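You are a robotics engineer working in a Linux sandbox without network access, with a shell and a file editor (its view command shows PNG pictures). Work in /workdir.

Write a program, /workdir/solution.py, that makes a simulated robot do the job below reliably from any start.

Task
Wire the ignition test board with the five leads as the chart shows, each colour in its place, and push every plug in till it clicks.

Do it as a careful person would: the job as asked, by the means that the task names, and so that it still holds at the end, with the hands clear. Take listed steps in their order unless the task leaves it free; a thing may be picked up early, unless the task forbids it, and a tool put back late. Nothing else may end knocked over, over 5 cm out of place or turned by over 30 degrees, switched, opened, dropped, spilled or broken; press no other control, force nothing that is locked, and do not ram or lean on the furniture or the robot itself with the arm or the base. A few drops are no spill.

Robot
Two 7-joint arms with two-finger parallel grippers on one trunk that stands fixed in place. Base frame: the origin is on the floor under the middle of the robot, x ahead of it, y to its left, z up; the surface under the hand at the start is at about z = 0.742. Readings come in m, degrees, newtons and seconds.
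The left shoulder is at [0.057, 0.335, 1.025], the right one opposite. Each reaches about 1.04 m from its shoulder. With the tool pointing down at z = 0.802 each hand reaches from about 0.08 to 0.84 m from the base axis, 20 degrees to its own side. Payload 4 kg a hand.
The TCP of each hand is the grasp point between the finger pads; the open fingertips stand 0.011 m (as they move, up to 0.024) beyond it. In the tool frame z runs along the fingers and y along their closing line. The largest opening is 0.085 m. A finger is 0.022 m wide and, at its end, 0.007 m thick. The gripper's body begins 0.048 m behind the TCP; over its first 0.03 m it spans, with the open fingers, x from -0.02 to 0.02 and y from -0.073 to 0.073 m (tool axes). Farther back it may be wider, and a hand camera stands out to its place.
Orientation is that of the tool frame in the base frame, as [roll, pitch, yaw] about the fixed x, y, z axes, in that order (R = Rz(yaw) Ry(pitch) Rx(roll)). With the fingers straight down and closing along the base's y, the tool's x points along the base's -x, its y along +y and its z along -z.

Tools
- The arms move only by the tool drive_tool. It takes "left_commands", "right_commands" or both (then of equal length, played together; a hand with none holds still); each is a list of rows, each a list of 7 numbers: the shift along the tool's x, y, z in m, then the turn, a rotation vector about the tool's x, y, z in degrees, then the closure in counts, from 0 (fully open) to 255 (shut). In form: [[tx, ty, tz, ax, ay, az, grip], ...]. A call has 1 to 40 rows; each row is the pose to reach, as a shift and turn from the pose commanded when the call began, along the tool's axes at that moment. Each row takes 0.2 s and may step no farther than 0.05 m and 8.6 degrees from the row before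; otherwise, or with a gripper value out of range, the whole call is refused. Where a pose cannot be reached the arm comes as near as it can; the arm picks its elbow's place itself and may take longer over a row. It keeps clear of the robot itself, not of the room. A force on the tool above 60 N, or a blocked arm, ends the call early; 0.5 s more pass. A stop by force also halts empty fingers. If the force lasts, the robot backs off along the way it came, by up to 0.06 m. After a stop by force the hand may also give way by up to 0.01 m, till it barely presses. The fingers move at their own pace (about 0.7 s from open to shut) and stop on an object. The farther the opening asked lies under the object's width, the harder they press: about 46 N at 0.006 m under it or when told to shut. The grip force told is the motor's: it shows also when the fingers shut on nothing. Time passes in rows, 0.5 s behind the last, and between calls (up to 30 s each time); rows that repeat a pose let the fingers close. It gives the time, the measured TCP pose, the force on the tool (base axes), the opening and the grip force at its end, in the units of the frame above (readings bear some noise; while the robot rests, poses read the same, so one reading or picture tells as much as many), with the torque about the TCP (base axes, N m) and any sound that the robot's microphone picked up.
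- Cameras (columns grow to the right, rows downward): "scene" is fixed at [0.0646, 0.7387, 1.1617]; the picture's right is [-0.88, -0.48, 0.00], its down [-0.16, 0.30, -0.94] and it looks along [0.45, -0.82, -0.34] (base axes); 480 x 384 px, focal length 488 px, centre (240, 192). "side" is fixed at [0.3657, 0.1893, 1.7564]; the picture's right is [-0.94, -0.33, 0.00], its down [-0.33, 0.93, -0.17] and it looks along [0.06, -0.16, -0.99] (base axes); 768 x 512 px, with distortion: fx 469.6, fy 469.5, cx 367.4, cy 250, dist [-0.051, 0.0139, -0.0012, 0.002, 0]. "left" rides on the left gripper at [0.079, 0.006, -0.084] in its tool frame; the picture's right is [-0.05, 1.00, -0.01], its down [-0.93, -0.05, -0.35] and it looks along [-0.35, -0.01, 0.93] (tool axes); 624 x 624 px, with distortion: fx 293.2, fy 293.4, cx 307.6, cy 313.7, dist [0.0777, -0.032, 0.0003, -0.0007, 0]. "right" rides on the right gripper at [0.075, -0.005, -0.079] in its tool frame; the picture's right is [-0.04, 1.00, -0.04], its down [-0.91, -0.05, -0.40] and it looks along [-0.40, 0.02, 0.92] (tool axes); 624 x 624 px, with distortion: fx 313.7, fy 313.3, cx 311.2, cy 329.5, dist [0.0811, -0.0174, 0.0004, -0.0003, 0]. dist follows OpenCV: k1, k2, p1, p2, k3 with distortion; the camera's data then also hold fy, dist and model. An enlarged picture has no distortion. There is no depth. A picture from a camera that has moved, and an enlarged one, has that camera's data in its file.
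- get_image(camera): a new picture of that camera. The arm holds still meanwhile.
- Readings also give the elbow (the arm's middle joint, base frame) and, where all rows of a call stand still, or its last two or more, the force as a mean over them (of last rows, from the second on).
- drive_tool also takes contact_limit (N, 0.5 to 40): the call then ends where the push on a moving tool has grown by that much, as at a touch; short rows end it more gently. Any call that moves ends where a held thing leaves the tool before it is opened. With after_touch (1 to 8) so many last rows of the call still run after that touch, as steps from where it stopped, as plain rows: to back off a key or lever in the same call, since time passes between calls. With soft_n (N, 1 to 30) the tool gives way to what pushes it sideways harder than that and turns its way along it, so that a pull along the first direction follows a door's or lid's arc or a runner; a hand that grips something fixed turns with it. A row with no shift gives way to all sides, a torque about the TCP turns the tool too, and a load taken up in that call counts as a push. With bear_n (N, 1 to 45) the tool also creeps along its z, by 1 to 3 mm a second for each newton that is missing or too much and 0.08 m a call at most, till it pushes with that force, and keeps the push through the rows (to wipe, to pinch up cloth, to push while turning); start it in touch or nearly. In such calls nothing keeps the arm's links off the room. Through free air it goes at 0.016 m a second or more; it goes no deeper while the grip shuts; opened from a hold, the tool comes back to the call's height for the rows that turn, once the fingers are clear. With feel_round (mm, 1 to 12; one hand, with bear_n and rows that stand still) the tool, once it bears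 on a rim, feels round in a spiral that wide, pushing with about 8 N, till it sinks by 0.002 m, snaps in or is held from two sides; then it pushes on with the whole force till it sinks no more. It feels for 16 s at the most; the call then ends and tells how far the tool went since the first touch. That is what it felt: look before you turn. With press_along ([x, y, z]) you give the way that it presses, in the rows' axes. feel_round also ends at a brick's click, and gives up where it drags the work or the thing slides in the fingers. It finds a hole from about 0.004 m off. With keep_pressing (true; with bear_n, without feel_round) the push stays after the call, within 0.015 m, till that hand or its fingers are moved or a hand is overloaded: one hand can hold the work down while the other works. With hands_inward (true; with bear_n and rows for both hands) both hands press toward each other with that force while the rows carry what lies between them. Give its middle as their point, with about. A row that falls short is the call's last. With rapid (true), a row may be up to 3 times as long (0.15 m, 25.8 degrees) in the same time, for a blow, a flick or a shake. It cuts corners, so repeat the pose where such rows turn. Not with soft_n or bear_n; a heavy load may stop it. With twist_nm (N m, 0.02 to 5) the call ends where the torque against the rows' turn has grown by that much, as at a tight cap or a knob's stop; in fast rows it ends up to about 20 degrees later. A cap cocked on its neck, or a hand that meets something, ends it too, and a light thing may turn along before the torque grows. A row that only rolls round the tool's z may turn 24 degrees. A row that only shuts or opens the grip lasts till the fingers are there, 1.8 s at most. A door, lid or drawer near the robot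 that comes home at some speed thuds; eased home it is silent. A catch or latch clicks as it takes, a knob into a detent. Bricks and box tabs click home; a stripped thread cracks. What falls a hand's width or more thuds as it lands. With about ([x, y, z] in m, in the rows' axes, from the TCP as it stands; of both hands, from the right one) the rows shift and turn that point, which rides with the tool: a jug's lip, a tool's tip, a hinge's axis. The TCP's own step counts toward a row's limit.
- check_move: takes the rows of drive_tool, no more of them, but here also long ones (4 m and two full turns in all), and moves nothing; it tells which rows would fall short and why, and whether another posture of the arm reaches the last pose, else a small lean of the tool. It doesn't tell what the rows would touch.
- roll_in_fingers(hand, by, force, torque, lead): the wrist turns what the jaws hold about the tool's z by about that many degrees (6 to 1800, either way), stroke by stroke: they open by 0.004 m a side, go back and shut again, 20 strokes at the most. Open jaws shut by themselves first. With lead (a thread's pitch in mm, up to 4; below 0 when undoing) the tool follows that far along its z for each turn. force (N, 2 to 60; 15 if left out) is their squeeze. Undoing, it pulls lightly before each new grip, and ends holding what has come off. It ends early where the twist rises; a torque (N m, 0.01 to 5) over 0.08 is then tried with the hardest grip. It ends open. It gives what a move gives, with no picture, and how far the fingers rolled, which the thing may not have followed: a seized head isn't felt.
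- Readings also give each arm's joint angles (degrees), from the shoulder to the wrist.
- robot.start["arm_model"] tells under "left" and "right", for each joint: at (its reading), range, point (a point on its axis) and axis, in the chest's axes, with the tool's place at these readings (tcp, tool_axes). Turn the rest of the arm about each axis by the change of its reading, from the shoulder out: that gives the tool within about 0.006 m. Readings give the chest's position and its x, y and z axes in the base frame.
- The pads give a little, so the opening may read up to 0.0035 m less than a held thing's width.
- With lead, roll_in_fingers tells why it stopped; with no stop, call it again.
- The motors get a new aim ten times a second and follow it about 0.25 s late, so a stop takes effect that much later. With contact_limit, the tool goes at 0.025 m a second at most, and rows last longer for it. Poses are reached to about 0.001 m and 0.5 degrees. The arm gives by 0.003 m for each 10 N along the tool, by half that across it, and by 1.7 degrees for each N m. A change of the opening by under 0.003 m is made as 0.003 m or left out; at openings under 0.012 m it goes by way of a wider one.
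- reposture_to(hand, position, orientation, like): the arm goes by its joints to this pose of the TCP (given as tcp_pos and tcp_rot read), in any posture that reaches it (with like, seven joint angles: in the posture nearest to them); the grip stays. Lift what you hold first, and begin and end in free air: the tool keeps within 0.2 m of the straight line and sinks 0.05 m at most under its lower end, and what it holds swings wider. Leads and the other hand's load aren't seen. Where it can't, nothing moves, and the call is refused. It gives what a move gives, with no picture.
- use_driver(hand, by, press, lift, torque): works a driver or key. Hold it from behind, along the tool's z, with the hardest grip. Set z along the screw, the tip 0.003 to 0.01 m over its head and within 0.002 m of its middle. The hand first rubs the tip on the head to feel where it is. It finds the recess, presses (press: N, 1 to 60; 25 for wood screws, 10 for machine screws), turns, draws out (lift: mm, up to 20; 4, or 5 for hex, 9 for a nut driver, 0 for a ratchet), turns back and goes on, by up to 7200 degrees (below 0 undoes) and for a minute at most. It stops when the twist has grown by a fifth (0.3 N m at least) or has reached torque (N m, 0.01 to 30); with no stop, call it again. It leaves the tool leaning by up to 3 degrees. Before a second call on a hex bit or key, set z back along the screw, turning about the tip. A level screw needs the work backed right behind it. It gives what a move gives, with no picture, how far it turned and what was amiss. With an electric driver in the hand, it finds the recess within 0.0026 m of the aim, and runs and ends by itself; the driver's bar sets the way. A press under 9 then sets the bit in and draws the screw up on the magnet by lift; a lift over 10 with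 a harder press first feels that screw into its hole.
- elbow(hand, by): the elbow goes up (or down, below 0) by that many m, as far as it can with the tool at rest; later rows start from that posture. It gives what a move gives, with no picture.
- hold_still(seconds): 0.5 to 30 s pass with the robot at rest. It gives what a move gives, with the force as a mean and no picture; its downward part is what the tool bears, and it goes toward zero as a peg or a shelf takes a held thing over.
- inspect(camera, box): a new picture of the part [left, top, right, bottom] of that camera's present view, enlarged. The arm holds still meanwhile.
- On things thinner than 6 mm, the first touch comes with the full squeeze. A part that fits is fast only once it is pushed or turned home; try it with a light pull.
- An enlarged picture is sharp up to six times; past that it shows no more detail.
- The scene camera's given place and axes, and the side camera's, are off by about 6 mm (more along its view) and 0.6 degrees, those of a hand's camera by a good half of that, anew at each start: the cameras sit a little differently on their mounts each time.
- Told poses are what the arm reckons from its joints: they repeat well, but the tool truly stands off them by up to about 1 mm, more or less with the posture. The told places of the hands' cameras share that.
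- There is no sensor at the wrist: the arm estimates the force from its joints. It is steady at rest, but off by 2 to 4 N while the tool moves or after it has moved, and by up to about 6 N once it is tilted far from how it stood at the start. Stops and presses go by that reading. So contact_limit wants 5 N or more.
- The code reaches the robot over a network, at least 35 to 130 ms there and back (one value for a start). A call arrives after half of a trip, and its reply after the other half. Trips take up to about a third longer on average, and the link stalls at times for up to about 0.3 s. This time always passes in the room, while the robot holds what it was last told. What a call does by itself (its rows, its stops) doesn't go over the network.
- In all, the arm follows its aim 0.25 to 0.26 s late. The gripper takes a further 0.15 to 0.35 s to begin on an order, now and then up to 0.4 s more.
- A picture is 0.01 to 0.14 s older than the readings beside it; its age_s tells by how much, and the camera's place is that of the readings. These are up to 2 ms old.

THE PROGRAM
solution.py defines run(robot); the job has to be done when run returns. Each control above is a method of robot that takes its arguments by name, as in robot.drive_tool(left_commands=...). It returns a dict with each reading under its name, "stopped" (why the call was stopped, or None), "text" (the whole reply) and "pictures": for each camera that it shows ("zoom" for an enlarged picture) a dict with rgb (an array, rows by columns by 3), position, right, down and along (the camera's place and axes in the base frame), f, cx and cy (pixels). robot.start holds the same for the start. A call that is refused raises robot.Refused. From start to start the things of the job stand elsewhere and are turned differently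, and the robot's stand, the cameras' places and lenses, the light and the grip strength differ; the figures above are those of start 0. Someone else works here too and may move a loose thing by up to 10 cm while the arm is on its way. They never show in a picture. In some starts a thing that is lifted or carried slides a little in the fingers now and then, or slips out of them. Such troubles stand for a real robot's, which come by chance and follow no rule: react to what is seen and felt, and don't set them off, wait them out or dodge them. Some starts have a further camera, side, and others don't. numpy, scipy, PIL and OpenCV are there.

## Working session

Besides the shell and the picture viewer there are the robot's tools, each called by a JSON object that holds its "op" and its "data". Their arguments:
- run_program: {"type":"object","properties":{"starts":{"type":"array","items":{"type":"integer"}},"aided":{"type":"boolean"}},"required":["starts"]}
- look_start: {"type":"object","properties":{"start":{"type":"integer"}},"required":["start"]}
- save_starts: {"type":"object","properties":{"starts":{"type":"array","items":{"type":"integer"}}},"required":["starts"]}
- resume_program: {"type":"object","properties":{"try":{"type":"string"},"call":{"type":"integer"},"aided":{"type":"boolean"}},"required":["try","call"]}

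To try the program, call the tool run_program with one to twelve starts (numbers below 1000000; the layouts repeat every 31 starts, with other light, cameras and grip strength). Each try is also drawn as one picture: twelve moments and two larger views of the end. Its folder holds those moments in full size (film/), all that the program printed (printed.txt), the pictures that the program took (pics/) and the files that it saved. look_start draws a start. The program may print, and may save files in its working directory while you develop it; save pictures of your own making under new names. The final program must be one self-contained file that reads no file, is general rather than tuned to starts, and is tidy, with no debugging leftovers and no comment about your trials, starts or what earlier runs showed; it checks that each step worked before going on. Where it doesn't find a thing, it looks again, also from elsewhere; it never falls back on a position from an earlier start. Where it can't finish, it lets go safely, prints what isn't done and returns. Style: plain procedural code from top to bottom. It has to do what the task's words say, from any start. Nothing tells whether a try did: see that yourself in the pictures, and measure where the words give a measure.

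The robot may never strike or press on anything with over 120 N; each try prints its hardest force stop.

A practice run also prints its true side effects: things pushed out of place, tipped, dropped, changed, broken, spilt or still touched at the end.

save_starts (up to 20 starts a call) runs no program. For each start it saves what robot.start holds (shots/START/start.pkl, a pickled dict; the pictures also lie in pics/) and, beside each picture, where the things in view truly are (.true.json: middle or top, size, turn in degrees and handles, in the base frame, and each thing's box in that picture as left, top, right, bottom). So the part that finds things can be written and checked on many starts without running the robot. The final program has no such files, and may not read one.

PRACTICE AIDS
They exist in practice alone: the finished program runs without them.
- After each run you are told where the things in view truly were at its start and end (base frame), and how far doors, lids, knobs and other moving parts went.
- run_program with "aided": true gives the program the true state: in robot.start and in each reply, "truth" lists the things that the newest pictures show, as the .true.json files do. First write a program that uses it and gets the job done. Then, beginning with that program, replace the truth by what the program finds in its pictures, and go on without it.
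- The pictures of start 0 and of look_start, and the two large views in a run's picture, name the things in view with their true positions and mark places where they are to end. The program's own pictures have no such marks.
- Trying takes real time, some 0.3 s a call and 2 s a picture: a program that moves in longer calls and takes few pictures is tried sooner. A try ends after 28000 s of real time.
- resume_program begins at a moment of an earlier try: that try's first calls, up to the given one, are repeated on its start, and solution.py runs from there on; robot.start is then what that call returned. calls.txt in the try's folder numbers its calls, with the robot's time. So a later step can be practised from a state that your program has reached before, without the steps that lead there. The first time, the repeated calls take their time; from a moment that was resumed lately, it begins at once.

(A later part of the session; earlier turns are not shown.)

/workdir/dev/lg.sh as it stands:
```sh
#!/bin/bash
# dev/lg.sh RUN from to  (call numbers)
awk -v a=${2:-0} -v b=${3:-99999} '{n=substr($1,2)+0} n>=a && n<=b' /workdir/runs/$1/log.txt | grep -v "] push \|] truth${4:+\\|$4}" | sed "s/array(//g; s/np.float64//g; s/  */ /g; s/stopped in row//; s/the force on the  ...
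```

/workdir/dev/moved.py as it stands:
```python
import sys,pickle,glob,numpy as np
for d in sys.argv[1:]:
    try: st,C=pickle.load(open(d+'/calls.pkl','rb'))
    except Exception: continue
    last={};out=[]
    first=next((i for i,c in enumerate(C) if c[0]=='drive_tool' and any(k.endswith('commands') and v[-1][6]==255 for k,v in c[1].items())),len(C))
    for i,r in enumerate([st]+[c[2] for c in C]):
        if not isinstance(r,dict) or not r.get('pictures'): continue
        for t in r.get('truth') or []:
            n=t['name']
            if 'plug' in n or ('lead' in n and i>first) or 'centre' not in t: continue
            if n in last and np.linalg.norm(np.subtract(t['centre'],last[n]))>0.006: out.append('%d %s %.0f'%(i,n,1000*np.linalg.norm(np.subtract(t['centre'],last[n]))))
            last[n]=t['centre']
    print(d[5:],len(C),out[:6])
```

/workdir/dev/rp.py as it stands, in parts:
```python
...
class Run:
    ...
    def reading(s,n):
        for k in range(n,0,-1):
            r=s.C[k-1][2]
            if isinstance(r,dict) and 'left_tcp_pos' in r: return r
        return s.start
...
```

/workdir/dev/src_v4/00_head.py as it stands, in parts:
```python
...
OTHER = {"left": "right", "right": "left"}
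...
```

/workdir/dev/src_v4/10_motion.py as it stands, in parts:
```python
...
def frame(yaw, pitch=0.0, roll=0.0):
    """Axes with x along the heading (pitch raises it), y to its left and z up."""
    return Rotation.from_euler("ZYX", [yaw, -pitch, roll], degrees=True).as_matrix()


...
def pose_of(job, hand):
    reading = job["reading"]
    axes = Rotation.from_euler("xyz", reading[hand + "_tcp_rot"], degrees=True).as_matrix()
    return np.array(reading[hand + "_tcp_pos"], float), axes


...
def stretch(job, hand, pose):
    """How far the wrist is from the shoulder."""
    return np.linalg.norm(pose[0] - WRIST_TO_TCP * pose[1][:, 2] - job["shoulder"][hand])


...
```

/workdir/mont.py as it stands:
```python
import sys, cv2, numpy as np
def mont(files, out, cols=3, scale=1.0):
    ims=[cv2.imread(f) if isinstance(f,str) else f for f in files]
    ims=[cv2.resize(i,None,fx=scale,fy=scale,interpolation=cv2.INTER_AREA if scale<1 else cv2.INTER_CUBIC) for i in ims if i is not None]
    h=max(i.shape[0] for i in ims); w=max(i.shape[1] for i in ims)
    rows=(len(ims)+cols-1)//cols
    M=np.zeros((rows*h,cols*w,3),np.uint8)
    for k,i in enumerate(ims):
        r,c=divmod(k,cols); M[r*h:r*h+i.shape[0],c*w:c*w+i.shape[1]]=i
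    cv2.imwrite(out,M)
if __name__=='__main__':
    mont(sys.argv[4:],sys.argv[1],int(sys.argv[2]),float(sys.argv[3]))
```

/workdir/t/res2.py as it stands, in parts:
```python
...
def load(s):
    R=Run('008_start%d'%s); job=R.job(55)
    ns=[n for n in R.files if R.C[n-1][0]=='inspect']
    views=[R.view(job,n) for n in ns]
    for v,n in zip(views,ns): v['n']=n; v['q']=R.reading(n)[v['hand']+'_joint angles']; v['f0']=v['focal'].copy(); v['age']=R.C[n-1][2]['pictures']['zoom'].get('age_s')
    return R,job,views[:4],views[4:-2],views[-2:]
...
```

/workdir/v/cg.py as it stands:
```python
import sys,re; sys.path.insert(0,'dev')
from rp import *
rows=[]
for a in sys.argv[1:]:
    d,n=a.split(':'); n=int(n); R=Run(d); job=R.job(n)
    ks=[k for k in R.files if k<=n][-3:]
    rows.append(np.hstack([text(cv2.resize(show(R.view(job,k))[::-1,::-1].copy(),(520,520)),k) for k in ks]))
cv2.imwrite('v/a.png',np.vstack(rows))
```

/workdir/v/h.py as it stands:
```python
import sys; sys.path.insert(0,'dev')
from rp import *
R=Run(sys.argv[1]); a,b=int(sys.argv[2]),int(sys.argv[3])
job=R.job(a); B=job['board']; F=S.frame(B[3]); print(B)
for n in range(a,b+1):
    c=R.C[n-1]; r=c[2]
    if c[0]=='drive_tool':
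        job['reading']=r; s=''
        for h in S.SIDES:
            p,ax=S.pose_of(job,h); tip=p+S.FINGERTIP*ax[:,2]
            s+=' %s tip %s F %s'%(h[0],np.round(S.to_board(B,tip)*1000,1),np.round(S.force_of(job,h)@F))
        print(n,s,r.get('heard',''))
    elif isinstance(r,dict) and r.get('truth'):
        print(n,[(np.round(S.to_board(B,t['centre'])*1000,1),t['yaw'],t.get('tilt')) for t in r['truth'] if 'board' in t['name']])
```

```bash
cd /workdir && python3 dev/moved.py runs/032*; for d in runs/032*; do echo $d; grep -E '\] board ' $d/log.txt | cut -c1-120; done
```

```text
032_start0 792 []
032_start10 850 ['494 ignition test board 93']
032_start11 961 ['34 dowel sleeve 50', '42 dowel sleeve 50', '372 ignition test board 43', '387 dowel sleeve 50', '428 dowel sleeve 50', '460 dowel sleeve 50']
032_start13 731 []
032_start4 644 []
032_start5 757 ['527 ignition test board 57']
032_start6 892 ['5 dowel sleeve 47', '13 dowel sleeve 47']
032_start9 907 ['5 dowel sleeve 49', '13 dowel sleeve 49', '20 dowel sleeve 99', '396 dowel sleeve 99', '454 dowel sleeve 99', '649 dowel sleeve 99']
runs/032_start0
[31] board [  0.5986  -0.0129   0.7422 -12.8815   1.0074] err 0.3220 35
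runs/032_start10
[31] board [ 0.6001 -0.0277  0.733   7.7234  1.0683] err 0.2169 33
[325] board [ 0.6002 -0.0274  0.733   7.8751  1.0683] err 0.1316 16
[526] board [ 0.7018 -0.0284  0.733  21.335   1.0683] err 0.2925 18
runs/032_start11
[31] board [  0.5644  -0.0445   0.7426 -11.8543   0.9882] err 0.2606 35
[449] board [ 0.6101 -0.0627  0.7426 -2.6386  0.9882] err 0.3073 19
runs/032_start13
[31] board [  0.6657  -0.0371   0.7422 -13.5935   0.9377] err 0.2432 34
runs/032_start4
[31] board [0.6449 0.0121 0.7461 4.3604 1.0148] err 0.2527 33
runs/032_start5
[31] board [0.6206 0.0872 0.7485 9.8876 1.0511] err 0.1891 35
[116] board [0.6206 0.0872 0.7485 9.8406 1.0511] err 0.2238 22
[570] board [ 0.6797  0.1007  0.7485 19.8287  1.0511] err 0.1384 15
runs/032_start6
[31] board [ 0.6946 -0.0648  0.7354 10.7202  0.9381] err 0.1425 35
runs/032_start9
[38] board [ 0.5779 -0.2497  0.7355 -3.5166  0.9255] err 0.2478 36
[601] board [ 0.582  -0.2501  0.7355 -4.03    0.9255] err 0.1109 9
```

```bash
cd /workdir && python3 v/h.py 032_start10 474 494 | cut -c1-200; python3 v/h.py 032_start11 360 373 | cut -c1-200;  python3 v/h.py 032_start5 512 528 | cut -c1-200
```

```text
[ 0.5997 -0.0274  0.7332  7.8675  1.0683]
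474  l tip [  34.5 -154.3   76.6] F [-1. -0.  1.] r tip [ -33.2 -245.6   29.2] F [-2.  0.  1.] 
475  l tip [  34.4 -154.3   76.6] F [-1. -1.  1.] r tip [ -24.2 -245.4   28.5] F [-5.  1. -1.] 
476  l tip [  34.3 -154.    76.9] F [12.  2. 28.] r tip [ -24.1 -245.4   28.5] F [-5.  1. -2.] 
477  l tip [  34.2 -153.9   77. ] F [17.  3. 38.] r tip [ -21.6 -245.4   28.5] F [-5.  0. -2.] 
478  l tip [  33.9 -153.9   77.2] F [17.  4. 39.] r tip [ -20.  -245.4   28. ] F [-7. -0. -1.] 
479  l tip [  33.9 -153.9   77.2] F [17.  3. 39.] r tip [ -19.  -245.2   28.3] F [-9. -1.  1.] 
480  l tip [  33.9 -153.9   77.2] F [17.  4. 39.] r tip [ -17.3 -245.4   28.3] F [-11.   0.   0.] 
481  l tip [  33.9 -153.9   77.2] F [17.  4. 39.] r tip [ -14.3 -245.2   27.9] F [-12.   0.  -0.] snap
482  l tip [  33.9 -153.9   77.2] F [17.  3. 39.] r tip [ -14.2 -245.2   28. ] F [-18.   0.   2.] 
483  l tip [  33.9 -153.9   77.2] F [17.  4. 39.] r tip [ -14.2 -245.2   27.9] F [-10.   0.  -1.] 
484  l tip [  26.7 -154.2   93.3] F [-3. -2.  0.] r tip [  -9.7 -245.6   30. ] F [-1. -2.  0.] pop
485 [(array([158.3,  25.9,  84.8]), -69.0, 0)]
486  l tip [-98.1 464.  266.1] F [ 0. -2.  0.] r tip [  -9.6 -245.7   30. ] F [-1. -2.  0.] 
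487 []
488  l tip [-98.2 464.1 266.2] F [ 0. -2.  0.] r tip [  -9.7 -245.9   30. ] F [-1. -2.  1.] 
489  l tip [-98.2 464.1 266.1] F [ 0. -2.  0.] r tip [ -18.2 -245.9   90.2] F [-3.  1. -2.] 
490 []
491  l tip [-98.2 464.1 266.2] F [-1. -2.  1.] r tip [-114.8  -45.6  134.6] F [-3.  2.  1.] 
492 []
493  l tip [-98.2 464.1 266.2] F [ 0. -1.  1.] r tip [ -43.  -105.1  134.1] F [-1.  1. -0.] 
494 [(array([158.3,  25.9,  84.8]), -69.0, 0)]
[  0.5633  -0.0445   0.7425 -11.779    0.9882]
360  l tip [ 95.8 -73.   71. ] F [ 0. -2. -0.] r tip [ -25.6 -133.    24.9] F [-6.  0.  3.] 
361  l tip [ 87.1 -74.   70.9] F [ 8. -2. 31.] r tip [ -25.6 -132.9   24.9] F [-6.  0.  2.] 
362  l tip [ 85.3 -73.9  70.8] F [11. -2. 39.] r tip [ -24.7 -133.1   25.2] F [-9.  0.  4.] 
363  l tip [ 83.7 -74.1  71. ] F [10. -1. 45.] r tip [ -23.8 -133.1   25. ] F [-9.  0.  1.] 
364  l tip [ 83.7 -74.1  71. ] F [11. -1. 45.] r tip [ -21.7 -133.2   25.1] F [-10.   0.   2.] 
365  l tip [ 83.6 -74.1  71. ] F [11. -1. 45.] r tip [ -19.9 -133.2   25. ] F [-11.   1.   2.] snap
366  l tip [ 83.7 -74.1  71. ] F [11. -1. 45.] r tip [ -19.6 -133.3   25. ] F [-15.   1.   4.] 
367  l tip [ 83.6 -74.1  71. ] F [10. -1. 45.] r tip [ -19.5 -133.3   25. ] F [-7.  1.  2.] 
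368  l tip [ 87.9 -73.1  88.2] F [-0. -2. -1.] r tip [ -19.5 -133.3   25. ] F [-9.  1.  2.] 
369  l tip [ 87.8 -73.   87.5] F [-0. -2. -1.] r tip [ -19.5 -133.3   24.9] F [-3.  2.  0.] 
370 [(array([59.8, 25.2, 78.5]), -102.0, 0)]
371  l tip [-215.3  429.3  257.2] F [ 1. -1. -0.] r tip [ -19.4 -132.6   25. ] F [-1.  0. -1.] pop
372 [(array([102.8,  25. ,  78.5]), -93.0, 0)]
373  l tip [-215.1  429.   257.1] F [ 1. -1. -0.] r tip [ -19.2 -132.8   25. ] F [-1.  0. -1.] 
[0.6203 0.0872 0.7485 9.907  1.0511]
512  l tip [-26.7 273.2  27.8] F [-1. -0.  0.] r tip [ 41.3 193.3  77.1] F [15.  3. 27.] 
513  l tip [-25.1 273.5  28.2] F [-3.  0.  2.] r tip [ 41.1 193.2  77.4] F [23.  6. 33.] 
514  l tip [-23.9 273.2  28.1] F [-7. -0.  2.] r tip [ 41.  193.1  77.6] F [24.  6. 36.] 
515  l tip [-21.7 273.5  28.1] F [-6. -0.  2.] r tip [ 41.  193.1  77.6] F [23.  6. 36.] 
516  l tip [-20.4 273.6  28.3] F [-9. -0.  2.] r tip [ 41.  193.1  77.6] F [23.  6. 36.] 
517  l tip [-20.  273.6  28.2] F [-12.  -0.   3.] r tip [ 41.  193.1  77.6] F [24.  6. 36.] 
518  l tip [-19.3 273.6  28.3] F [-17.   1.   5.] r tip [ 41.  193.1  77.6] F [24.  6. 35.] 
519  l tip [-18.9 273.6  28.3] F [-20.   1.   6.] r tip [ 41.  193.1  77.6] F [24.  6. 35.] 
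520  l tip [-16.8 273.4  28.3] F [-22.   3.   7.] r tip [ 41.  193.1  77.6] F [24.  6. 35.] 
521  l tip [-13.7 273.6  28.4] F [-21.   1.   6.] r tip [ 41.  193.1  77.6] F [24.  6. 35.] snap
522  l tip [-13.6 273.6  28.2] F [-5. -0.  1.] r tip [ 41.  193.1  77.6] F [23.  5. 36.] 
523  l tip [-13.7 273.6  28.2] F [-6. -1.  1.] r tip [ 34.8 194.5  94. ] F [-1.  0.  1.] 
524  l tip [ -6.2 270.5  27.9] F [12. -7. -6.] r tip [ 35.8 193.8  93.8] F [-1. -0.  1.] 
525 [(array([119.3,  39.9,  83.5]), -70.0, 0)]
526  l tip [ -6.5 270.5  27.9] F [12. -7. -5.] r tip [-263.8 -469.5  249.5] F [1. 0. 2.] 
527 [(array([119.5,  40.8,  83.5]), -70.0, 0)]
528  l tip [-13.1 273.5  29.1] F [ 1. -1.  0.] r tip [-263.8 -469.   249.6] F [ 0. -1.  2.] 
```

```bash
cd /workdir && grep -h "blocked (hand" runs/032*/log.txt | cut -c1-160; python3 v/h.py 032_start10 622 629 | cut -c1-200; python3 v/h.py 032_start13 92 98 | cut -c1-200;  python3 v/h.py 032_start9 868 873 | cut -c1-200; python3 - <<'EOF'
import pickle
st,C=pickle.load(open('runs/032_start10/calls.pkl','rb'))
print(C[623][2]['text'][:900]); print(C[624][2]['text'][:900]); print(C[475][2]['text'][:900])
EOF
```

```text
[624] stop stopped in row 6 (left hand): the arm was blocked (hand on something outside); the commanded pose is now the m
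[815] stop stopped in row 6 (left hand): the arm was blocked (hand on something outside); the commanded pose is now the m
[94] stop stopped in row 6 (right hand): the arm was blocked (hand on something outside); the commanded pose is now the 
[305] stop stopped in row 6 (left hand): the arm was blocked (hand on something outside); the commanded pose is now the m
[445] stop stopped in row 6 (left hand): the arm was blocked (hand on something outside); the commanded pose is now the m
[279] stop stopped in row 6 (left hand): the arm was blocked (hand on something outside); the commanded pose is now the m
[809] stop stopped in row 6 (left hand): the arm was blocked (hand on something outside); the commanded pose is now the m
[870] stop stopped in row 6 (left hand): the arm was blocked (hand on something outside); the commanded pose is now the m
[ 0.7025 -0.0281  0.7329 21.3142  1.0683]
622  l tip [  34.1 -118.    77. ] F [-2. -1.  2.] r tip [ -33.6 -202.6   28.3] F [-4.  3. -0.] 
623  l tip [  33.9 -117.9   77.2] F [-2. -1.  2.] r tip [ -26.2 -202.5   28.8] F [-12.   3.   2.] 
624  l tip [  32.9 -117.2   77.1] F [-3. -2.  2.] r tip [ -26.2 -202.5   28.8] F [-4.  2. -0.] 
625  l tip [  32.7 -117.2   77.4] F [ 6.  2. 17.] r tip [ -26.1 -202.4   28.8] F [-3.  2. -1.] 
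626  l tip [  32.6 -117.1   77.6] F [12.  2. 27.] r tip [ -26.1 -202.5   29. ] F [-10.   2.   1.] 
627  l tip [  32.5 -117.1   77.7] F [12.  3. 27.] r tip [ -23.7 -202.6   28.9] F [-10.   2.   1.] 
628  l tip [  32.5 -117.1   77.7] F [12.  2. 27.] r tip [ -22.3 -202.3   28.6] F [-13.   2.   2.] 
629  l tip [  32.6 -117.1   77.7] F [12.  2. 27.] r tip [ -21.8 -202.4   28.7] F [-18.   2.   3.] 
[  0.6645  -0.0371   0.743  -13.6644   0.9377]
92  l tip [-31.5 244.   24.7] F [-0.  1.  0.] r tip [ 38.1 159.7  65.8] F [ 4. -1.  2.] 
93  l tip [-24.3 243.7  24.7] F [-6.  1.  5.] r tip [ 38.  159.6  66. ] F [ 4. -1.  2.] 
94  l tip [-24.2 243.7  24.7] F [0. 1. 1.] r tip [ 37.1 159.3  66.1] F [ 1. -0.  1.] 
95  l tip [-24.2 243.7  24.7] F [1. 1. 0.] r tip [ 36.8 159.2  66.2] F [10. -0. 19.] 
96  l tip [-24.2 243.7  24.8] F [-6.  1.  2.] r tip [ 36.8 159.2  66.5] F [17. -0. 29.] 
97  l tip [-22.8 243.8  24.7] F [-8.  1.  3.] r tip [ 36.8 159.2  66.4] F [17.  0. 29.] 
98  l tip [-20.8 244.   24.8] F [-10.  -0.   3.] r tip [ 36.7 159.2  66.4] F [17.  0. 29.] 
[ 0.5824 -0.2501  0.7358 -4.3207  0.9255]
868  l tip [  31.3 -128.1   68.2] F [ 4.  1. -0.] r tip [ -30.4 -213.2   23.7] F [ 0. -2. -3.] 
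869  l tip [  31.2 -128.    68.3] F [ 4.  1. -0.] r tip [ -22.9 -213.2   24.5] F [-6. -1.  2.] 
870  l tip [  30.5 -127.5   68.3] F [ 6.  2. -0.] r tip [ -23.7 -212.9   24.3] F [-3. -2.  1.] 
871  l tip [  30.1 -127.2   68.6] F [14.  1. 14.] r tip [ -23.7 -212.9   24.4] F [-3. -2.  1.] 
872  l tip [  29.9 -127.    68.7] F [18.  2. 22.] r tip [ -23.  -213.    24.4] F [-6. -1.  1.] 
873  l tip [  29.9 -127.    68.7] F [19.  2. 22.] r tip [ -21.9 -213.    24.2] F [-9. -1.  0.] 
time: 1064.6
left_tcp_pos: [0.7641, -0.115, 0.8282]
left_tcp_rot: [178.3, 40.5, 135.9]
left_contact_force: [-2.0, -2.9, 1.8]
left_mean force: [4.34, 1.21, 15.2]
left_torque: [0.65, 0.08, 0.38]
left_width: 0.0
left_grasp_force: 25.2
left_joint angles: [12.1, 68.9, -45.2, 59.7, -117.3, -28.5, -22.3]
left_elbow: [0.444, 0.2551, 1.1811]
right_tcp_pos: [0.7482, -0.2277, 0.7854]
right_tcp_rot: [179.9, 9.2, -158.6]
right_contact_force: [-4.8, 0.4, -0.3]
right_mean force: [-11.4, -2.1, 1.33]
right_torque: [0.17, -0.73, -0.05]
right_width: 0.0128
right_grasp_force: 31.2
right_joint angles: [-13.2, 75.4, -66.9, 54.6, -113.2, -71.7, -15.4]
right_elbow: [0.4531, -0.4319, 1.1371]
left joints allow a turn about the tool's z of: [200.0, -190.0]
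chest position: [0.0, 0.0001, 1.0248]
chest axes: [[1.0, -0.0001, 0.0], [0.0001, 1.0, 0.0], [0.0, 0.0, 1.0]]
stops so far: 1
stopped in row 6 (left hand): the a
time: 1066.0
left_tcp_pos: [0.7633, -0.1151, 0.8281]
left_tcp_rot: [177.4, 42.0, 136.0]
left_contact_force: [4.8, 3.7, 17.3]
left_mean force: [1.72, 1.04, 10.96]
left_still pressing with: 45
left_torque: [0.47, -0.38, 0.43]
left_width: 0.0
left_grasp_force: 25.2
left_joint angles: [12.9, 67.6, -41.8, 62.2, -114.9, -24.8, -27.5]
left_elbow: [0.439, 0.2512, 1.189]
right_tcp_pos: [0.7482, -0.2276, 0.7854]
right_tcp_rot: [180.0, 9.2, -158.6]
right_contact_force: [-3.7, 0.5, -1.1]
right_mean force: [-4.15, 0.46, -0.84]
right_torque: [0.17, -0.74, -0.05]
right_width: 0.0128
right_grasp_force: 30.7
right_joint angles: [-13.2, 75.4, -66.9, 54.6, -113.2, -71.7, -15.4]
right_elbow: [0.4531, -0.4319, 1.1371]
left joints allow a turn about the tool's z of: [200.0, -180.0]
chest position: [-0.0002, 0.0003, 1.0248]
chest axes: [[1.0, 0.0, 0.0002], [0.0, 1.0, -0.0002], [-0.0002, 0.0002, 1.0]]
stops so 
time: 798.0
left_tcp_pos: [0.6457, -0.1625, 0.8283]
left_tcp_rot: [177.7, 40.6, 121.9]
left_contact_force: [11.8, 3.6, 28.2]
left_mean force: [5.45, 2.33, 16.53]
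left_still pressing with: 45
left_torque: [0.2, -0.24, 0.5]
left_width: 0.0
left_grasp_force: 15.6
left_joint angles: [13.6, 62.4, -43.6, 77.3, -112.0, -19.7, -26.9]
left_elbow: [0.4219, 0.2501, 1.224]
right_tcp_pos: [0.6067, -0.2741, 0.7855]
right_tcp_rot: [-180.0, 6.5, -172.0]
right_contact_force: [-5.0, 0.0, -1.8]
right_mean force: [-5.0, -0.05, -1.72]
right_torque: [0.11, -0.29, 0.12]
right_width: 0.0128
right_grasp_force: 30.9
right_joint angles: [-23.1, 58.5, -53.3, 90.2, -122.4, -54.2, -40.5]
right_elbow: [0.3839, -0.477, 1.249]
left joints allow a turn about the tool's z of: [200.0, -190.0]
chest position: [-0.0002, 0.0001, 1.0249]
chest axes: [[1.0, 0.0, 0.0003], [0.0, 1.0, -0.0003], [-0.0003, 0.0003, 1.0]]
```

```bash
cd /workdir && cat > v/holds.py <<'EOF'
import sys; sys.path.insert(0,'dev')
from rp import *
rows=[]
for d in sys.argv[1:]:
    R=Run(d)
    for i,c in enumerate(R.C):
        if c[0]=='drive_tool' and c[1].get('keep_pressing'):
            h='left' if 'left_commands' in c[1] else 'right'
            n=len(c[1][h+'_commands']); pa=np.array(c[1]['press_along'])
            job=pickle.loads(c[3]); job['reading']=R.reading(i); 
            p,ax=S.pose_of(job,h); tilt=np.degrees(np.arcsin(-ax[2,0])); F=S.frame(job['board'][3])
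            k=i+1; fs=[]; ps=[]; tips=[p+S.FINGERTIP*ax[:,2]]
            while R.C[k][0]=='drive_tool' and h+'_commands' not in R.C[k][1]:
                r=R.C[k][2]; fs.append(np.array(r[h+'_contact_force'])@F); ps.append(-(np.array(r[S.OTHER[h]+'_contact_force'])@F)[0]); job['reading']=r; q,a=S.pose_of(job,h); tips.append(q+S.FINGERTIP*a[:,2]); k+=1
            rows.append((round(tilt),round(S.stretch(job,h,(p,ax)),2),d[9:],i+1,n,np.round(pa,2),'BLOCK' if c[2]['stopped'] else '',round(np.linalg.norm(c[2][h+'_contact_force'])),np.round(fs[-1]) if fs else '',round(max(ps)) if ps else '', np.round((tips[-1]-tips[0])@F*1000)))
for r in sorted(rows,key=lambda r:r[:2]): print(*r)
EOF
python3 v/holds.py runs/032* | awk '$1>=22 || /BLOCK/' | cut -c1-130; python3 v/holds.py runs/032* | awk '$1<22' | wc -l
```

```text
22 0.6 start9 678 6 [0.35 0.57 0.74]  38 [21. -2. 38.] 19 [-3. -1. -0.]
22 0.61 start11 210 6 [0.35 0.57 0.74]  36 [ 12. -10.  45.] 14 [-8. -4. -2.]
22 0.65 start0 395 6 [0.35 0.58 0.74]  33 [ 12. -12.  44.] 20 [-9. -5. -2.]
22 0.66 start5 157 6 [ 0.35 -0.57  0.74]  38 [26. -3. 34.] 16 [-1.  0.  0.]
22 0.67 start0 96 6 [0.36 0.57 0.74]  32 [16. -2. 40.] 20 [-8. -1. -1.]
22 0.67 start11 290 6 [0.35 0.57 0.74]  31 [11. -3. 43.] 10 [-10.   2.  -0.]
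22 0.67 start5 400 6 [ 0.35 -0.57  0.74]  36 [25. -4. 34.] 14 [-0.  0.  0.]
22 0.68 start0 555 6 [ 0.53 -0.52  0.67]  32 [12. -1. 43.] 20 [-12.   0.   0.]
30 0.54 start9 568 6 [0.45 0.57 0.69]  40 [22. -1. 38.] 27 [-1. -1.  0.]
30 0.6 start9 428 6 [0.46 0.57 0.68]  41 [22.  1. 37.] 11 [-1. -0.  1.]
30 0.61 start11 152 6 [0.45 0.57 0.68]  31 [10. -6. 45.] 16 [-10.   4.   0.]
30 0.61 start5 341 6 [ 0.45 -0.57  0.69]  36 [20.  1. 38.] 13 [-0.  0.  1.]
30 0.62 start9 369 6 [ 0.45 -0.57  0.69]  36 [23.  1. 36.] 30 [-1.  0.  0.]
30 0.64 start10 183 6 [0.62 0.52 0.59]  33 [18.  2. 39.] 17 [-5. -2. -1.]
30 0.64 start10 423 6 [ 0.62 -0.52  0.59]  31 [21. -3. 37.] 13 [-0.  0.  1.]
30 0.65 start0 757 6 [ 0.45 -0.57  0.69]  34 [12.  3. 44.] 18 [-11.  -1.   0.]
30 0.65 start6 527 6 [ 0.76 -0.41  0.51]  26 [18. -1. 34.] 27 [-3.  1.  0.]
30 0.66 start0 182 6 [0.46 0.57 0.68]  29 [12. -3. 40.] 20 [-11.   3.   0.]
30 0.66 start0 240 6 [ 0.62 -0.52  0.58]  32 [13.  2. 42.] 18 [-13.  -0.  -0.]
30 0.66 start10 114 6 [0.45 0.57 0.69]  37 [21.  6. 38.] 21 [-1. -1.  0.]
30 0.66 start13 634 6 [ 0.76 -0.41  0.5 ]  30 [19. -0. 39.] 32 [-10.   1.   0.]
30 0.66 start4 387 6 [ 0.45 -0.57  0.68]  33 [22. -2. 38.] 18 [-0.  0.  1.]
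30 0.67 start10 367 6 [0.62 0.52 0.59]  35 [25.  6. 34.] 12 [-3. -1.  1.]
30 0.67 start11 857 6 [ 0.46 -0.57  0.69]  32 [10.  0. 44.] 14 [-11.  -2.   0.]
30 0.67 start13 217 6 [0.45 0.57 0.68]  34 [19. -2. 38.] 19 [-3. -2. -1.]
30 0.67 start4 555 6 [ 0.62 -0.52  0.59]  32 [24. -5. 35.] 26 [-1.  0.  1.]
30 0.68 start0 483 6 [0.45 0.57 0.69]  28 [12. -2. 40.] 19 [-10.   2.  -0.]
30 0.68 start10 247 6 [0.45 0.57 0.69]  32 [20. -1. 39.] 22 [-7. -5. -2.]
30 0.68 start11 361 6 [ 0.46 -0.57  0.68]  32 [10. -1. 45.] 15 [-12.  -1.  -0.]
30 0.68 start11 693 6 [ 0.45 -0.57  0.68]  34 [13. -1. 43.] 7 [-12.   1.  -0.]
30 0.68 start11 799 6 [ 0.45 -0.57  0.69]  35 [11.  4. 44.] 13 [-12.   2.  -1.]
30 0.68 start11 929 6 [ 0.46 -0.57  0.68]  32 [12. -0. 45.] 12 [-12.  -0.   0.]
30 0.68 start4 268 6 [ 0.45 -0.57  0.68]  35 [21. -6. 38.] 28 [-9. -2. -2.]
30 0.68 start4 499 6 [0.46 0.57 0.68]  34 [24.  3. 35.] 15 [-1. -0.  1.]
30 0.68 start9 104 6 [ 0.76 -0.41  0.5 ]  28 [19.  2. 34.] 23 [-6.  1.  0.]
30 0.69 start13 94 6 [0.45 0.57 0.69] BLOCK 2   [0. 0. 0.]
30 0.69 start13 156 6 [0.45 0.57 0.68]  33 [24.  2. 35.] 18 [-1. -0.  0.]
30 0.69 start4 212 6 [ 0.46 -0.57  0.69]  35 [25. -4. 35.] 20 [-2.  1.  1.]
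32 0.67 start13 95 4 [0.48 0.6  0.64]  22 [17. -0. 29.] 31 [-0. -0.  0.]
38 0.5 start10 685 6 [ 0.89 -0.29  0.34]  36 [16.  3. 40.] 13 [-1.  0.  1.]
38 0.5 start10 741 6 [ 0.89 -0.29  0.34]  33 [16.  2. 41.] 21 [-1.  0.  1.]
38 0.55 start5 455 6 [ 0.7  -0.52  0.49]  34 [21.  3. 38.] 18 [-0.  0.  0.]
38 0.58 start0 324 6 [ 0.7  -0.52  0.49]  33 [14.  3. 42.] 20 [-11.  -1.  -0.]
38 0.59 start10 476 6 [ 0.69 -0.52  0.5 ]  31 [17.  4. 39.] 18 [-0.  0.  1.]
38 0.61 start4 610 6 [ 0.69 -0.52  0.5 ]  31 [21. -0. 38.] 18 [-1.  0.  1.]
38 0.63 start6 799 6 [0.7  0.52 0.5 ]  37 [18. -1. 40.] 30 [-3. -1.  1.]
38 0.64 start4 443 6 [0.7  0.52 0.5 ]  32 [15.  2. 39.] 24 [-11.  -0.   1.]
38 0.64 start6 95 6 [0.69 0.52 0.5 ]  33 [23. -2. 36.] 26 [-4. -1.  1.]
38 0.65 start10 624 6 [ 0.69 -0.52  0.5 ] BLOCK 4   [0. 0. 0.]
38 0.65 start4 97 6 [0.7  0.52 0.5 ]  31 [17. -0. 38.] 19 [-10.  -3.  -1.]
38 0.67 start6 246 6 [ 0.54 -0.57  0.62]  30 [20. -2. 37.] 34 [-3.  1.  0.]
38 0.68 start10 815 6 [ 0.69 -0.52  0.49] BLOCK 4   [0. 0. 0.]
38 0.68 start6 153 6 [0.7  0.52 0.5 ]  33 [20. -2. 36.] 28 [-7. -1. -0.]
38 0.69 start0 613 6 [ 0.54 -0.57  0.61]  34 [13. -5. 43.] 18 [-13.  -0.  -0.]
38 0.69 start13 273 6 [0.54 0.57 0.62]  32 [22.  2. 38.] 34 [-1. -0.  0.]
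38 0.69 start13 473 6 [ 0.54 -0.57  0.61]  38 [25. -2. 36.] 27 [-3.  0.  0.]
38 0.69 start6 384 6 [ 0.55 -0.57  0.62]  30 [23. -4. 34.] 24 [-1.  0.  1.]
38 0.69 start6 587 6 [ 0.55 -0.57  0.61]  32 [20. -6. 36.] 29 [-5. -0. -0.]
38 0.69 start6 857 6 [0.7  0.52 0.5 ]  32 [21.  1. 33.] 25 [-4. -1.  1.]
38 0.69 start9 224 6 [ 0.54 -0.57  0.62]  33 [23. -1. 36.] 26 [-4.  1.  1.]
38 0.69 start9 809 6 [ 0.54 -0.57  0.62] BLOCK 4   [0. 0. 0.]
40 0.67 start9 810 4 [ 0.56 -0.6   0.57]  21 [19. -0. 26.] 21 [-0.  0.  0.]
41 0.64 start10 625 4 [ 0.71 -0.54  0.45]  18 [12.  3. 27.] 27 [-0.  0.  1.]
41 0.67 start10 816 4 [ 0.72 -0.54  0.44]  17 [ 9.  1. 25.] 17 [-0.  1.  1.]
46 0.34 start0 698 6 [0.94 0.28 0.21]  40 [13. -3. 43.] 21 [-6.  1.  0.]
46 0.39 start13 335 6 [0.94 0.28 0.21]  38 [21. -5. 38.] 18 [-1. -0.  1.]
46 0.44 start4 327 6 [0.93 0.29 0.21]  31 [21. -1. 38.] 26 [-2. -1.  1.]
46 0.46 start5 271 6 [0.94 0.28 0.21]  38 [24.  4. 36.] 22 [-1. -1.  1.]
46 0.58 start10 570 6 [0.93 0.29 0.21]  34 [19.  2. 35.] 9 [-6. -0.  1.]
46 0.58 start11 525 6 [ 0.76 -0.52  0.39]  29 [ 8.  2. 41.] 3 [-12.  -2.   0.]
46 0.59 start5 614 6 [0.87 0.4  0.28]  34 [25.  3. 34.] 12 [-5. -1.  1.]
46 0.6 start5 669 6 [0.87 0.41 0.28]  33 [25.  2. 34.] 15 [-4. -1.  1.]
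46 0.61 start13 393 6 [ 0.76 -0.52  0.39]  35 [20.  0. 36.] 27 [-2.  0.  1.]
46 0.61 start13 535 6 [ 0.76 -0.52  0.4 ]  37 [24. -1. 35.] 24 [-1.  1.  1.]
46 0.61 start4 154 6 [0.76 0.52 0.39]  31 [23.  5. 36.] 28 [-1. -1.  1.]
46 0.61 start6 305 6 [ 0.76 -0.52  0.39] BLOCK 2   [0. 0. 0.]
46 0.62 start9 163 6 [ 0.76 -0.52  0.39]  30 [19.  3. 34.] 29 [-7.  1.  0.]
46 0.64 start5 512 6 [0.76 0.52 0.4 ]  31 [23.  5. 36.] 22 [-2. -1.  1.]
46 0.64 start6 445 6 [ 0.76 -0.52  0.4 ] BLOCK 1   [0. 0. 0.]
46 0.64 start9 279 6 [ 0.76 -0.52  0.4 ] BLOCK 4   [0. 0. 0.]
46 0.66 start5 724 6 [0.76 0.52 0.39]  35 [18.  2. 38.] 17 [-6. -2.  0.]
46 0.67 start13 696 6 [ 0.76 -0.52  0.39]  34 [18. -1. 40.] 20 [-10.   1.  -0.]
46 0.67 start9 870 6 [ 0.76 -0.52  0.39] BLOCK 6   [0. 0. 0.]
49 0.6 start6 306 4 [ 0.77 -0.54  0.34]  17 [15.  2. 23.] 27 [0. 1. 0.]
49 0.62 start6 446 4 [ 0.77 -0.54  0.34]  18 [14.  2. 23.] 20 [0. 1. 0.]
49 0.63 start9 280 4 [ 0.78 -0.53  0.34]  21 [19.  2. 24.] 22 [-1.  1.  0.]
49 0.65 start9 871 4 [ 0.77 -0.53  0.34]  20 [19.  2. 22.] 20 [-1.  0.  0.]
3
```

```bash
cd /workdir && dev/lg.sh 032_start5 78 100 | cut -c1-150; echo; dev/lg.sh 032_start6 190 207| cut -c1-150; echo;  dev/lg.sh 032_start6 335 350| cut -c1-190; echo;  dev/lg.sh 032_start11 395 420| cut -c1-150;echo;  dev/lg.sh 032_start11 468 486| cut -c1-150; python3 v/cg.py 032_start6:338 032_start6:661 032_start6:705
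```

```text
[79] layout -0.138 0.184 -0.251
[82] held [-0.915 -0.122 21.4] lean 2.4 was [-1.2 0. 20.2] 9.0 support 0.933
[91] socket [4, 5] [-0.256 -0.090 -0.108 0.047 0. ] 0.015
[91] lay [-0.096 0.042 0. ] 9.9
[92] left hand would fall short: row 1, 2, 3, 4, 5, 6, 7 (row 1: joint 3, 5 at its end (1 is at the shoulder); short by 0.009 m and 3.0 degrees; anoth
[93] left hand would fall short: row 1, 2, 3, 4, 5, 6, 7 (row 1: joint 3, 5 at its end (1 is at the shoulder); short by 0.01 m and 3.0 degrees; anothe

[192] down [-0.068 -0.454 -0.129] [ 2.1 -1. -2.7]
[193] width 0.011
[195] stop  6 (right hand): limit
[197] stop  2 (right hand): limit
[197] lay [-0.116 -0.008 0. ] 10.6
[199] stop  2 (right hand): limit

[337] close [([ 0.660, -0.101 , 0.740, 48.2, 0.209, 4.1]), 1.3, 0.73)]
[337] grip 3 {cost: 2.3, blocked: 1.7, shift: -0.002, opening: 0.019, depth: 0.002, tilt: 9.2, yaw: 48.2}
[340] again [-0.011 -0.267 0.056 ] 0.158 0.921
[343] stop  8 (right hand): limit
[343] down [-0.311 -0.012 -2.9 ] [ 0.1 -1.7 2.9]
[343] width None
[345] setback missed

[398] down [ 0.178 -0.469 0.527] [-0.2 2.5 1.4]
[399] width 0.011
[403] held [-1.8 -0.086 21.3] lean 9.3 was [-1.9 0. 20.8] 8.8 support 0.930
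[407] lay [-0.094 -0.18 0. ] -11.7

[471] down [ 0.155 0.045 -0.618] [-1.8 0.8 1. ]
[472] width 0.011
[476] held [-8.7 -0.488 28.4] lean 23.2 was [-8.9 0. 27.3] 24.0 support 0.800
[476] lay [-0.118 -0.234 0. ] -2.6
```

View /workdir/v/a.png

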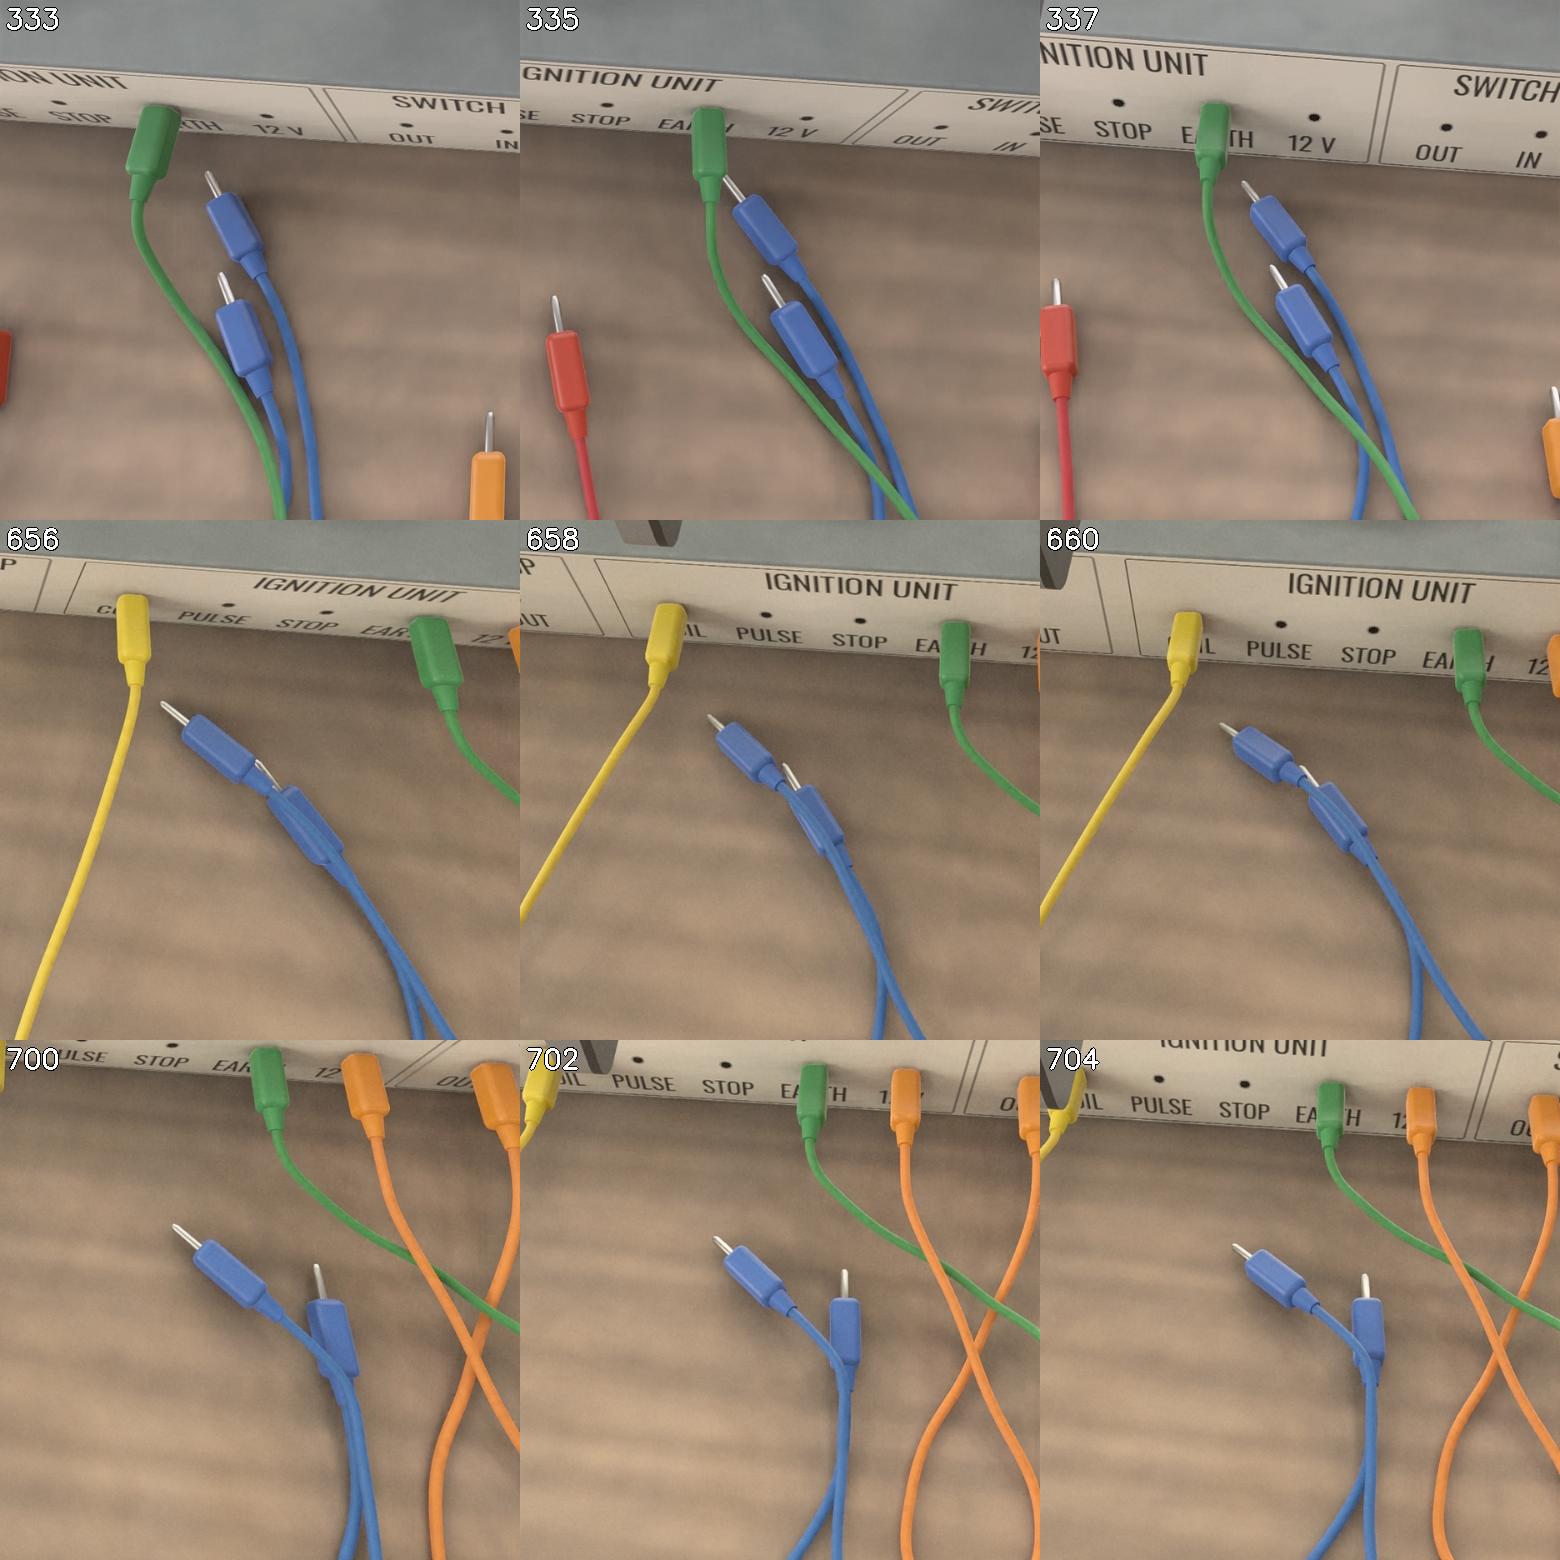

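```bash
cd /workdir && dev/lg.sh 032_start6 612 790 | cut -c1-200; dev/lg.sh 032_start5 60 91 | cut -c1-200; python3 - <<'EOF'
import pickle
st,C=pickle.load(open('runs/032_start5/calls.pkl','rb'))
for i in range(72,93):
    r=C[i-1][2]
    if isinstance(r,dict) and 'left_joint angles' in r: print(i,C[i-1][0],r['left_joint angles'],r['left_tcp_pos'],r['left_tcp_rot'])
EOF
```

```text
[618] close [([ 0.660, -0.101, 0.741, 48.3, 0.115, -6.9]), 1.1, 0.78)]
[618] grip 3 {cost: 69.7, blocked: 94.1, shift: -0.002, opening: 0.020, depth: 0.000, tilt: 24.1, yaw: 48.3}
[618] grip None {cost: 69.7, blocked: 94.1, shift: -0.002, opening: 0.020, depth: 0.000, tilt: 24.1, yaw: 48.3}
[618] setback missed
[632] cord grip {cost: (8.7), blocked: (2.6), tip: [ 0.511, -0.211, 0.735 ]), opening: 0.017, ahead: (0.186), turn: 0, hand: right}
[639] down [ 0.158 0.171 -0.1 ] [ 1.3 -1.2 1.6]
[640] cord width 0.002
[641] layout -0.100 0.076 -0.319
[651] scene b1.7 b1.5 r1.4 r1.4 r1.2 r1.1 r1.2 r1.2 r1.2 r0.81 r0.80 r1.1
[651] TAKE blue [-0.052 0.076 0.010] 64.4 3 left
[660] close [([ 0.625, -0.001, 0.743, 59.0, -14.6, -8.2 ]), 1.0, 0.93)]
[660] grip 3 {cost: 3.9, blocked: 5.0, shift: 0.0, opening: 0.024, depth: 0.006, tilt: -5.6, yaw: 59.0}
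[660] grip None {cost: 3.9, blocked: 5.0, shift: 0.0, opening: 0.024, depth: 0.006, tilt: -5.6, yaw: 59.0}
[660] setback blocked
[666] scene b1.6 b1.5 r1.4 r1.4 r1.0 r1.3 r1.1 r1.3 r1.3 o1.3 r1.2 g0.94 r1.2 r1.0 r1.1 r1.1 y1.2 g0.86 r1.1 r1.1 r0.78 r1.0
[666] TAKE blue [-0.074 0.05 0.010] 41.9 3 left
[675] close [([ 0.608, -0.035, 0.740, 47.7 , 0.129, -8.2]), 1.2, 0.82)]
[675] grip 3 {cost: 3.5, blocked: 5.0, shift: 0.0, opening: 0.024, depth: 0.002, tilt: 9.1, yaw: 47.7}
[675] grip None {cost: 3.5, blocked: 5.0, shift: 0.0, opening: 0.024, depth: 0.002, tilt: 9.1, yaw: 47.7}
[675] setback blocked
[675] cord grip {cost: (3.3), blocked: (0.0), tip: [ 0.585, -0.059, 0.735 ]), opening: 0.017, ahead: (0.031), turn: 0, hand: right}
[683] down [ 0.203 0.209 -0.2 ] [2.4 0.1 0.1]
[684] cord width 0.002
[685] layout -0.100 0.076 -0.319
[695] scene b1.7 b1.5 r1.3 r1.2 r1.0 r1.2 r1.2 y1.2 r1.1 r0.82 y1.0
[695] TAKE blue [-0.086 0.02 0.010] 64.4 3 left
[704] close [([ 0.604 , -0.068, 0.744 , 57.5, -12.2, -14.2]), 1.2, 0.97)]
[704] grip 3 {cost: 11.3, blocked: 15.7, shift: 0.0, opening: 0.024, depth: 0.006, tilt: -6.2, yaw: 57.5}
[704] grip None {cost: 11.3, blocked: 15.7, shift: 0.0, opening: 0.024, depth: 0.006, tilt: -6.2, yaw: 57.5}
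[704] setback blocked
[710] scene b1.6 b1.4 r1.4 r1.4 r1.0 r1.2 r1.2 r1.2 r1.2 r0.99 r0.97 r0.81 r0.88
[710] TAKE blue [-0.108 -0.018 0.010] 11.9 3 left
[719] close [([ 0.592, -0.107, 0.740, 14.9, -1.4, -1.6]), 1.2, 0.81)]
[719] grip 3 {cost: 35.5, blocked: 47.7, shift: -0.002, opening: 0.019, depth: 0.003, tilt: 7.5, yaw: 14.9}
[719] grip None {cost: 35.5, blocked: 47.7, shift: -0.002, opening: 0.019, depth: 0.003, tilt: 7.5, yaw: 14.9}
[719] setback blocked
[725] scene b1.7 b1.5 r1.4 r1.4 r1.1 r1.3 r1.2 r1.2 r1.0 r1.1 r0.87 r0.79 r1.0
[725] TAKE blue [-0.088 0.016 0.010] 56.9 3 left
[734] close [([ 0.603, -0.068, 0.745 , 56.8, -12.6, -17.5]), 1.2, 0.76)]
[734] grip 3 {cost: 12.7, blocked: 17.8, shift: 0.0, opening: 0.025, depth: 0.006, tilt: -6.6, yaw: 56.8}
[734] grip None {cost: 12.7, blocked: 17.8, shift: 0.0, opening: 0.025, depth: 0.006, tilt: -6.6, yaw: 56.8}
[734] setback blocked
[743] cord grip {cost: (4.0), blocked: (0.0), tip: [ 0.564, -0.114, 0.735 ]), opening: 0.017, ahead: (0.064), turn: 0, hand: right}
[749] down [-0.051 -0.242 -0.4 ] [ 1. -1.5 3.3]
[750] cord width 0.006
[751] layout -0.100 0.076 -0.319
[761] scene b1.6 b1.4 r1.5 g1.2 r1.2 r1.4 r1.3 b1.0 r1.0 o1.0 r1.2 y1.2 r1.1 r1.2 r1.2 r1.2 r1.1 g0.92 r1.1 r0.85 r1.1 o0.75 b0.71
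[761] TAKE blue [-0.132 0.022 0.010] 64.4 3 left
[770] close [([ 0.558, -0.073, 0.741, 65.0, -6.5, -7.3]), 1.2, 0.93)]
[770] grip 3 {cost: 0.250, blocked: 0.443, shift: 0.0, opening: 0.024, depth: 0.003, tilt: 2.4, yaw: 65.0}
[773] again [-0.504 0.061 0.056 ] -0.176 0.801
[777] down [ 0.215 -0.527 0.044] [ 0.5 -0.9 -1.7]
[778] width 0.011
[780] layout -0.086 0.188 -0.272
[783] held [-3.0 -0.274 21.7 ] lean 7.9 was [-2.0 0. 21.2] 8.8 support 0.902
[789] socket [1, 4, 3, 3] [ 0.020 0.097 -0.283 -0.012 0. ] 0.150
[60] scene r1.7 r1.7 o1.7 o1.7 y1.7 g1.7 g1.7 b1.6 g1.6 b1.5 y1.5 g1.5 y1.0 g1.0 o0.88 r0.94
[60] TAKE blue [-0.03 -0.016 0.006] 9.8 3 left
[69] close [([ 0.593, 0.066, 0.754, 12.6, 0.533, -1.4]), 1.3, 0.83)]
[69] grip 3 {cost: -0.073, blocked: 0.0, shift: 0.0, opening: 0.024, depth: 0.003, tilt: 9.5, yaw: 12.6}
[72] again [0.393 0.040 0.028 ] 0.073 0.882
[76] down [ 0.011 -0.727 0.191] [0.5 0.9 1.8]
[77] width 0.012
[79] layout -0.138 0.184 -0.251
[82] held [-0.915 -0.122 21.4] lean 2.4 was [-1.2 0. 20.2] 9.0 support 0.933
[91] socket [4, 5] [-0.256 -0.090 -0.108 0.047 0. ] 0.015
[91] lay [-0.096 0.042 0. ] 9.9
73 drive_tool [5.7, 59.4, -48.2, 81.3, -121.6, -59.2, -81.6] [0.5889, 0.0662, 0.788] [179.6, 9.6, -167.4]
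74 drive_tool [5.7, 59.3, -48.2, 81.6, -121.6, -59.0, -81.8] [0.5875, 0.0656, 0.7882] [179.6, 9.6, -167.4]
75 drive_tool [5.9, 60.5, -47.3, 81.5, -120.7, -57.8, -82.2] [0.5899, 0.0669, 0.7743] [179.6, 9.6, -167.3]
76 drive_tool [6.2, 60.6, -47.3, 81.3, -120.8, -58.0, -82.3] [0.5898, 0.0647, 0.7744] [179.6, 9.6, -167.3]
77 drive_tool [6.3, 60.5, -47.2, 81.3, -120.9, -58.0, -82.7] [0.5895, 0.0646, 0.7744] [179.6, 9.6, -166.8]
78 drive_tool [6.0, 58.3, -48.4, 81.3, -122.7, -60.0, -81.9] [0.5853, 0.0633, 0.7986] [179.6, 9.6, -166.9]
79 drive_tool [-22.8, 24.3, -87.2, 72.2, -134.0, -65.0, -28.4] [0.5588, 0.0389, 1.2764] [179.4, 44.9, 149.1]
80 drive_tool [-139.1, -16.0, -168.3, 114.1, -175.9, -43.3, -42.9] [0.3981, 0.1345, 0.9219] [179.9, 9.2, -169.7]
81 drive_tool [-152.6, -32.2, -174.0, 108.1, -176.5, -32.2, -35.6] [0.4895, 0.151, 0.8337] [179.9, 9.2, -169.7]
83 drive_tool [-155.3, -30.9, -174.3, 100.1, -176.5, -44.0, -32.9] [0.5101, 0.1646, 0.8723] [177.9, 7.1, -169.5]
84 drive_tool [-156.0, -30.8, -174.1, 96.0, -176.4, -49.4, -31.2] [0.5208, 0.1704, 0.8911] [176.9, 6.3, -170.2]
86 drive_tool [-156.2, -35.4, -174.8, 96.4, -176.0, -44.5, -32.5] [0.5291, 0.1636, 0.851] [176.8, 6.2, -170.1]
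87 drive_tool [-155.9, -38.2, -174.5, 95.5, -176.3, -43.3, -32.5] [0.5338, 0.1605, 0.8313] [176.5, 5.7, -170.1]
89 drive_tool [-156.0, -41.2, -174.1, 92.8, -176.3, -43.5, -32.2] [0.5485, 0.1604, 0.8161] [175.7, 5.5, -170.2]
90 drive_tool [-156.2, -41.5, -174.1, 92.7, -176.3, -43.3, -32.1] [0.5498, 0.1615, 0.8142] [175.8, 5.5, -170.2]
```

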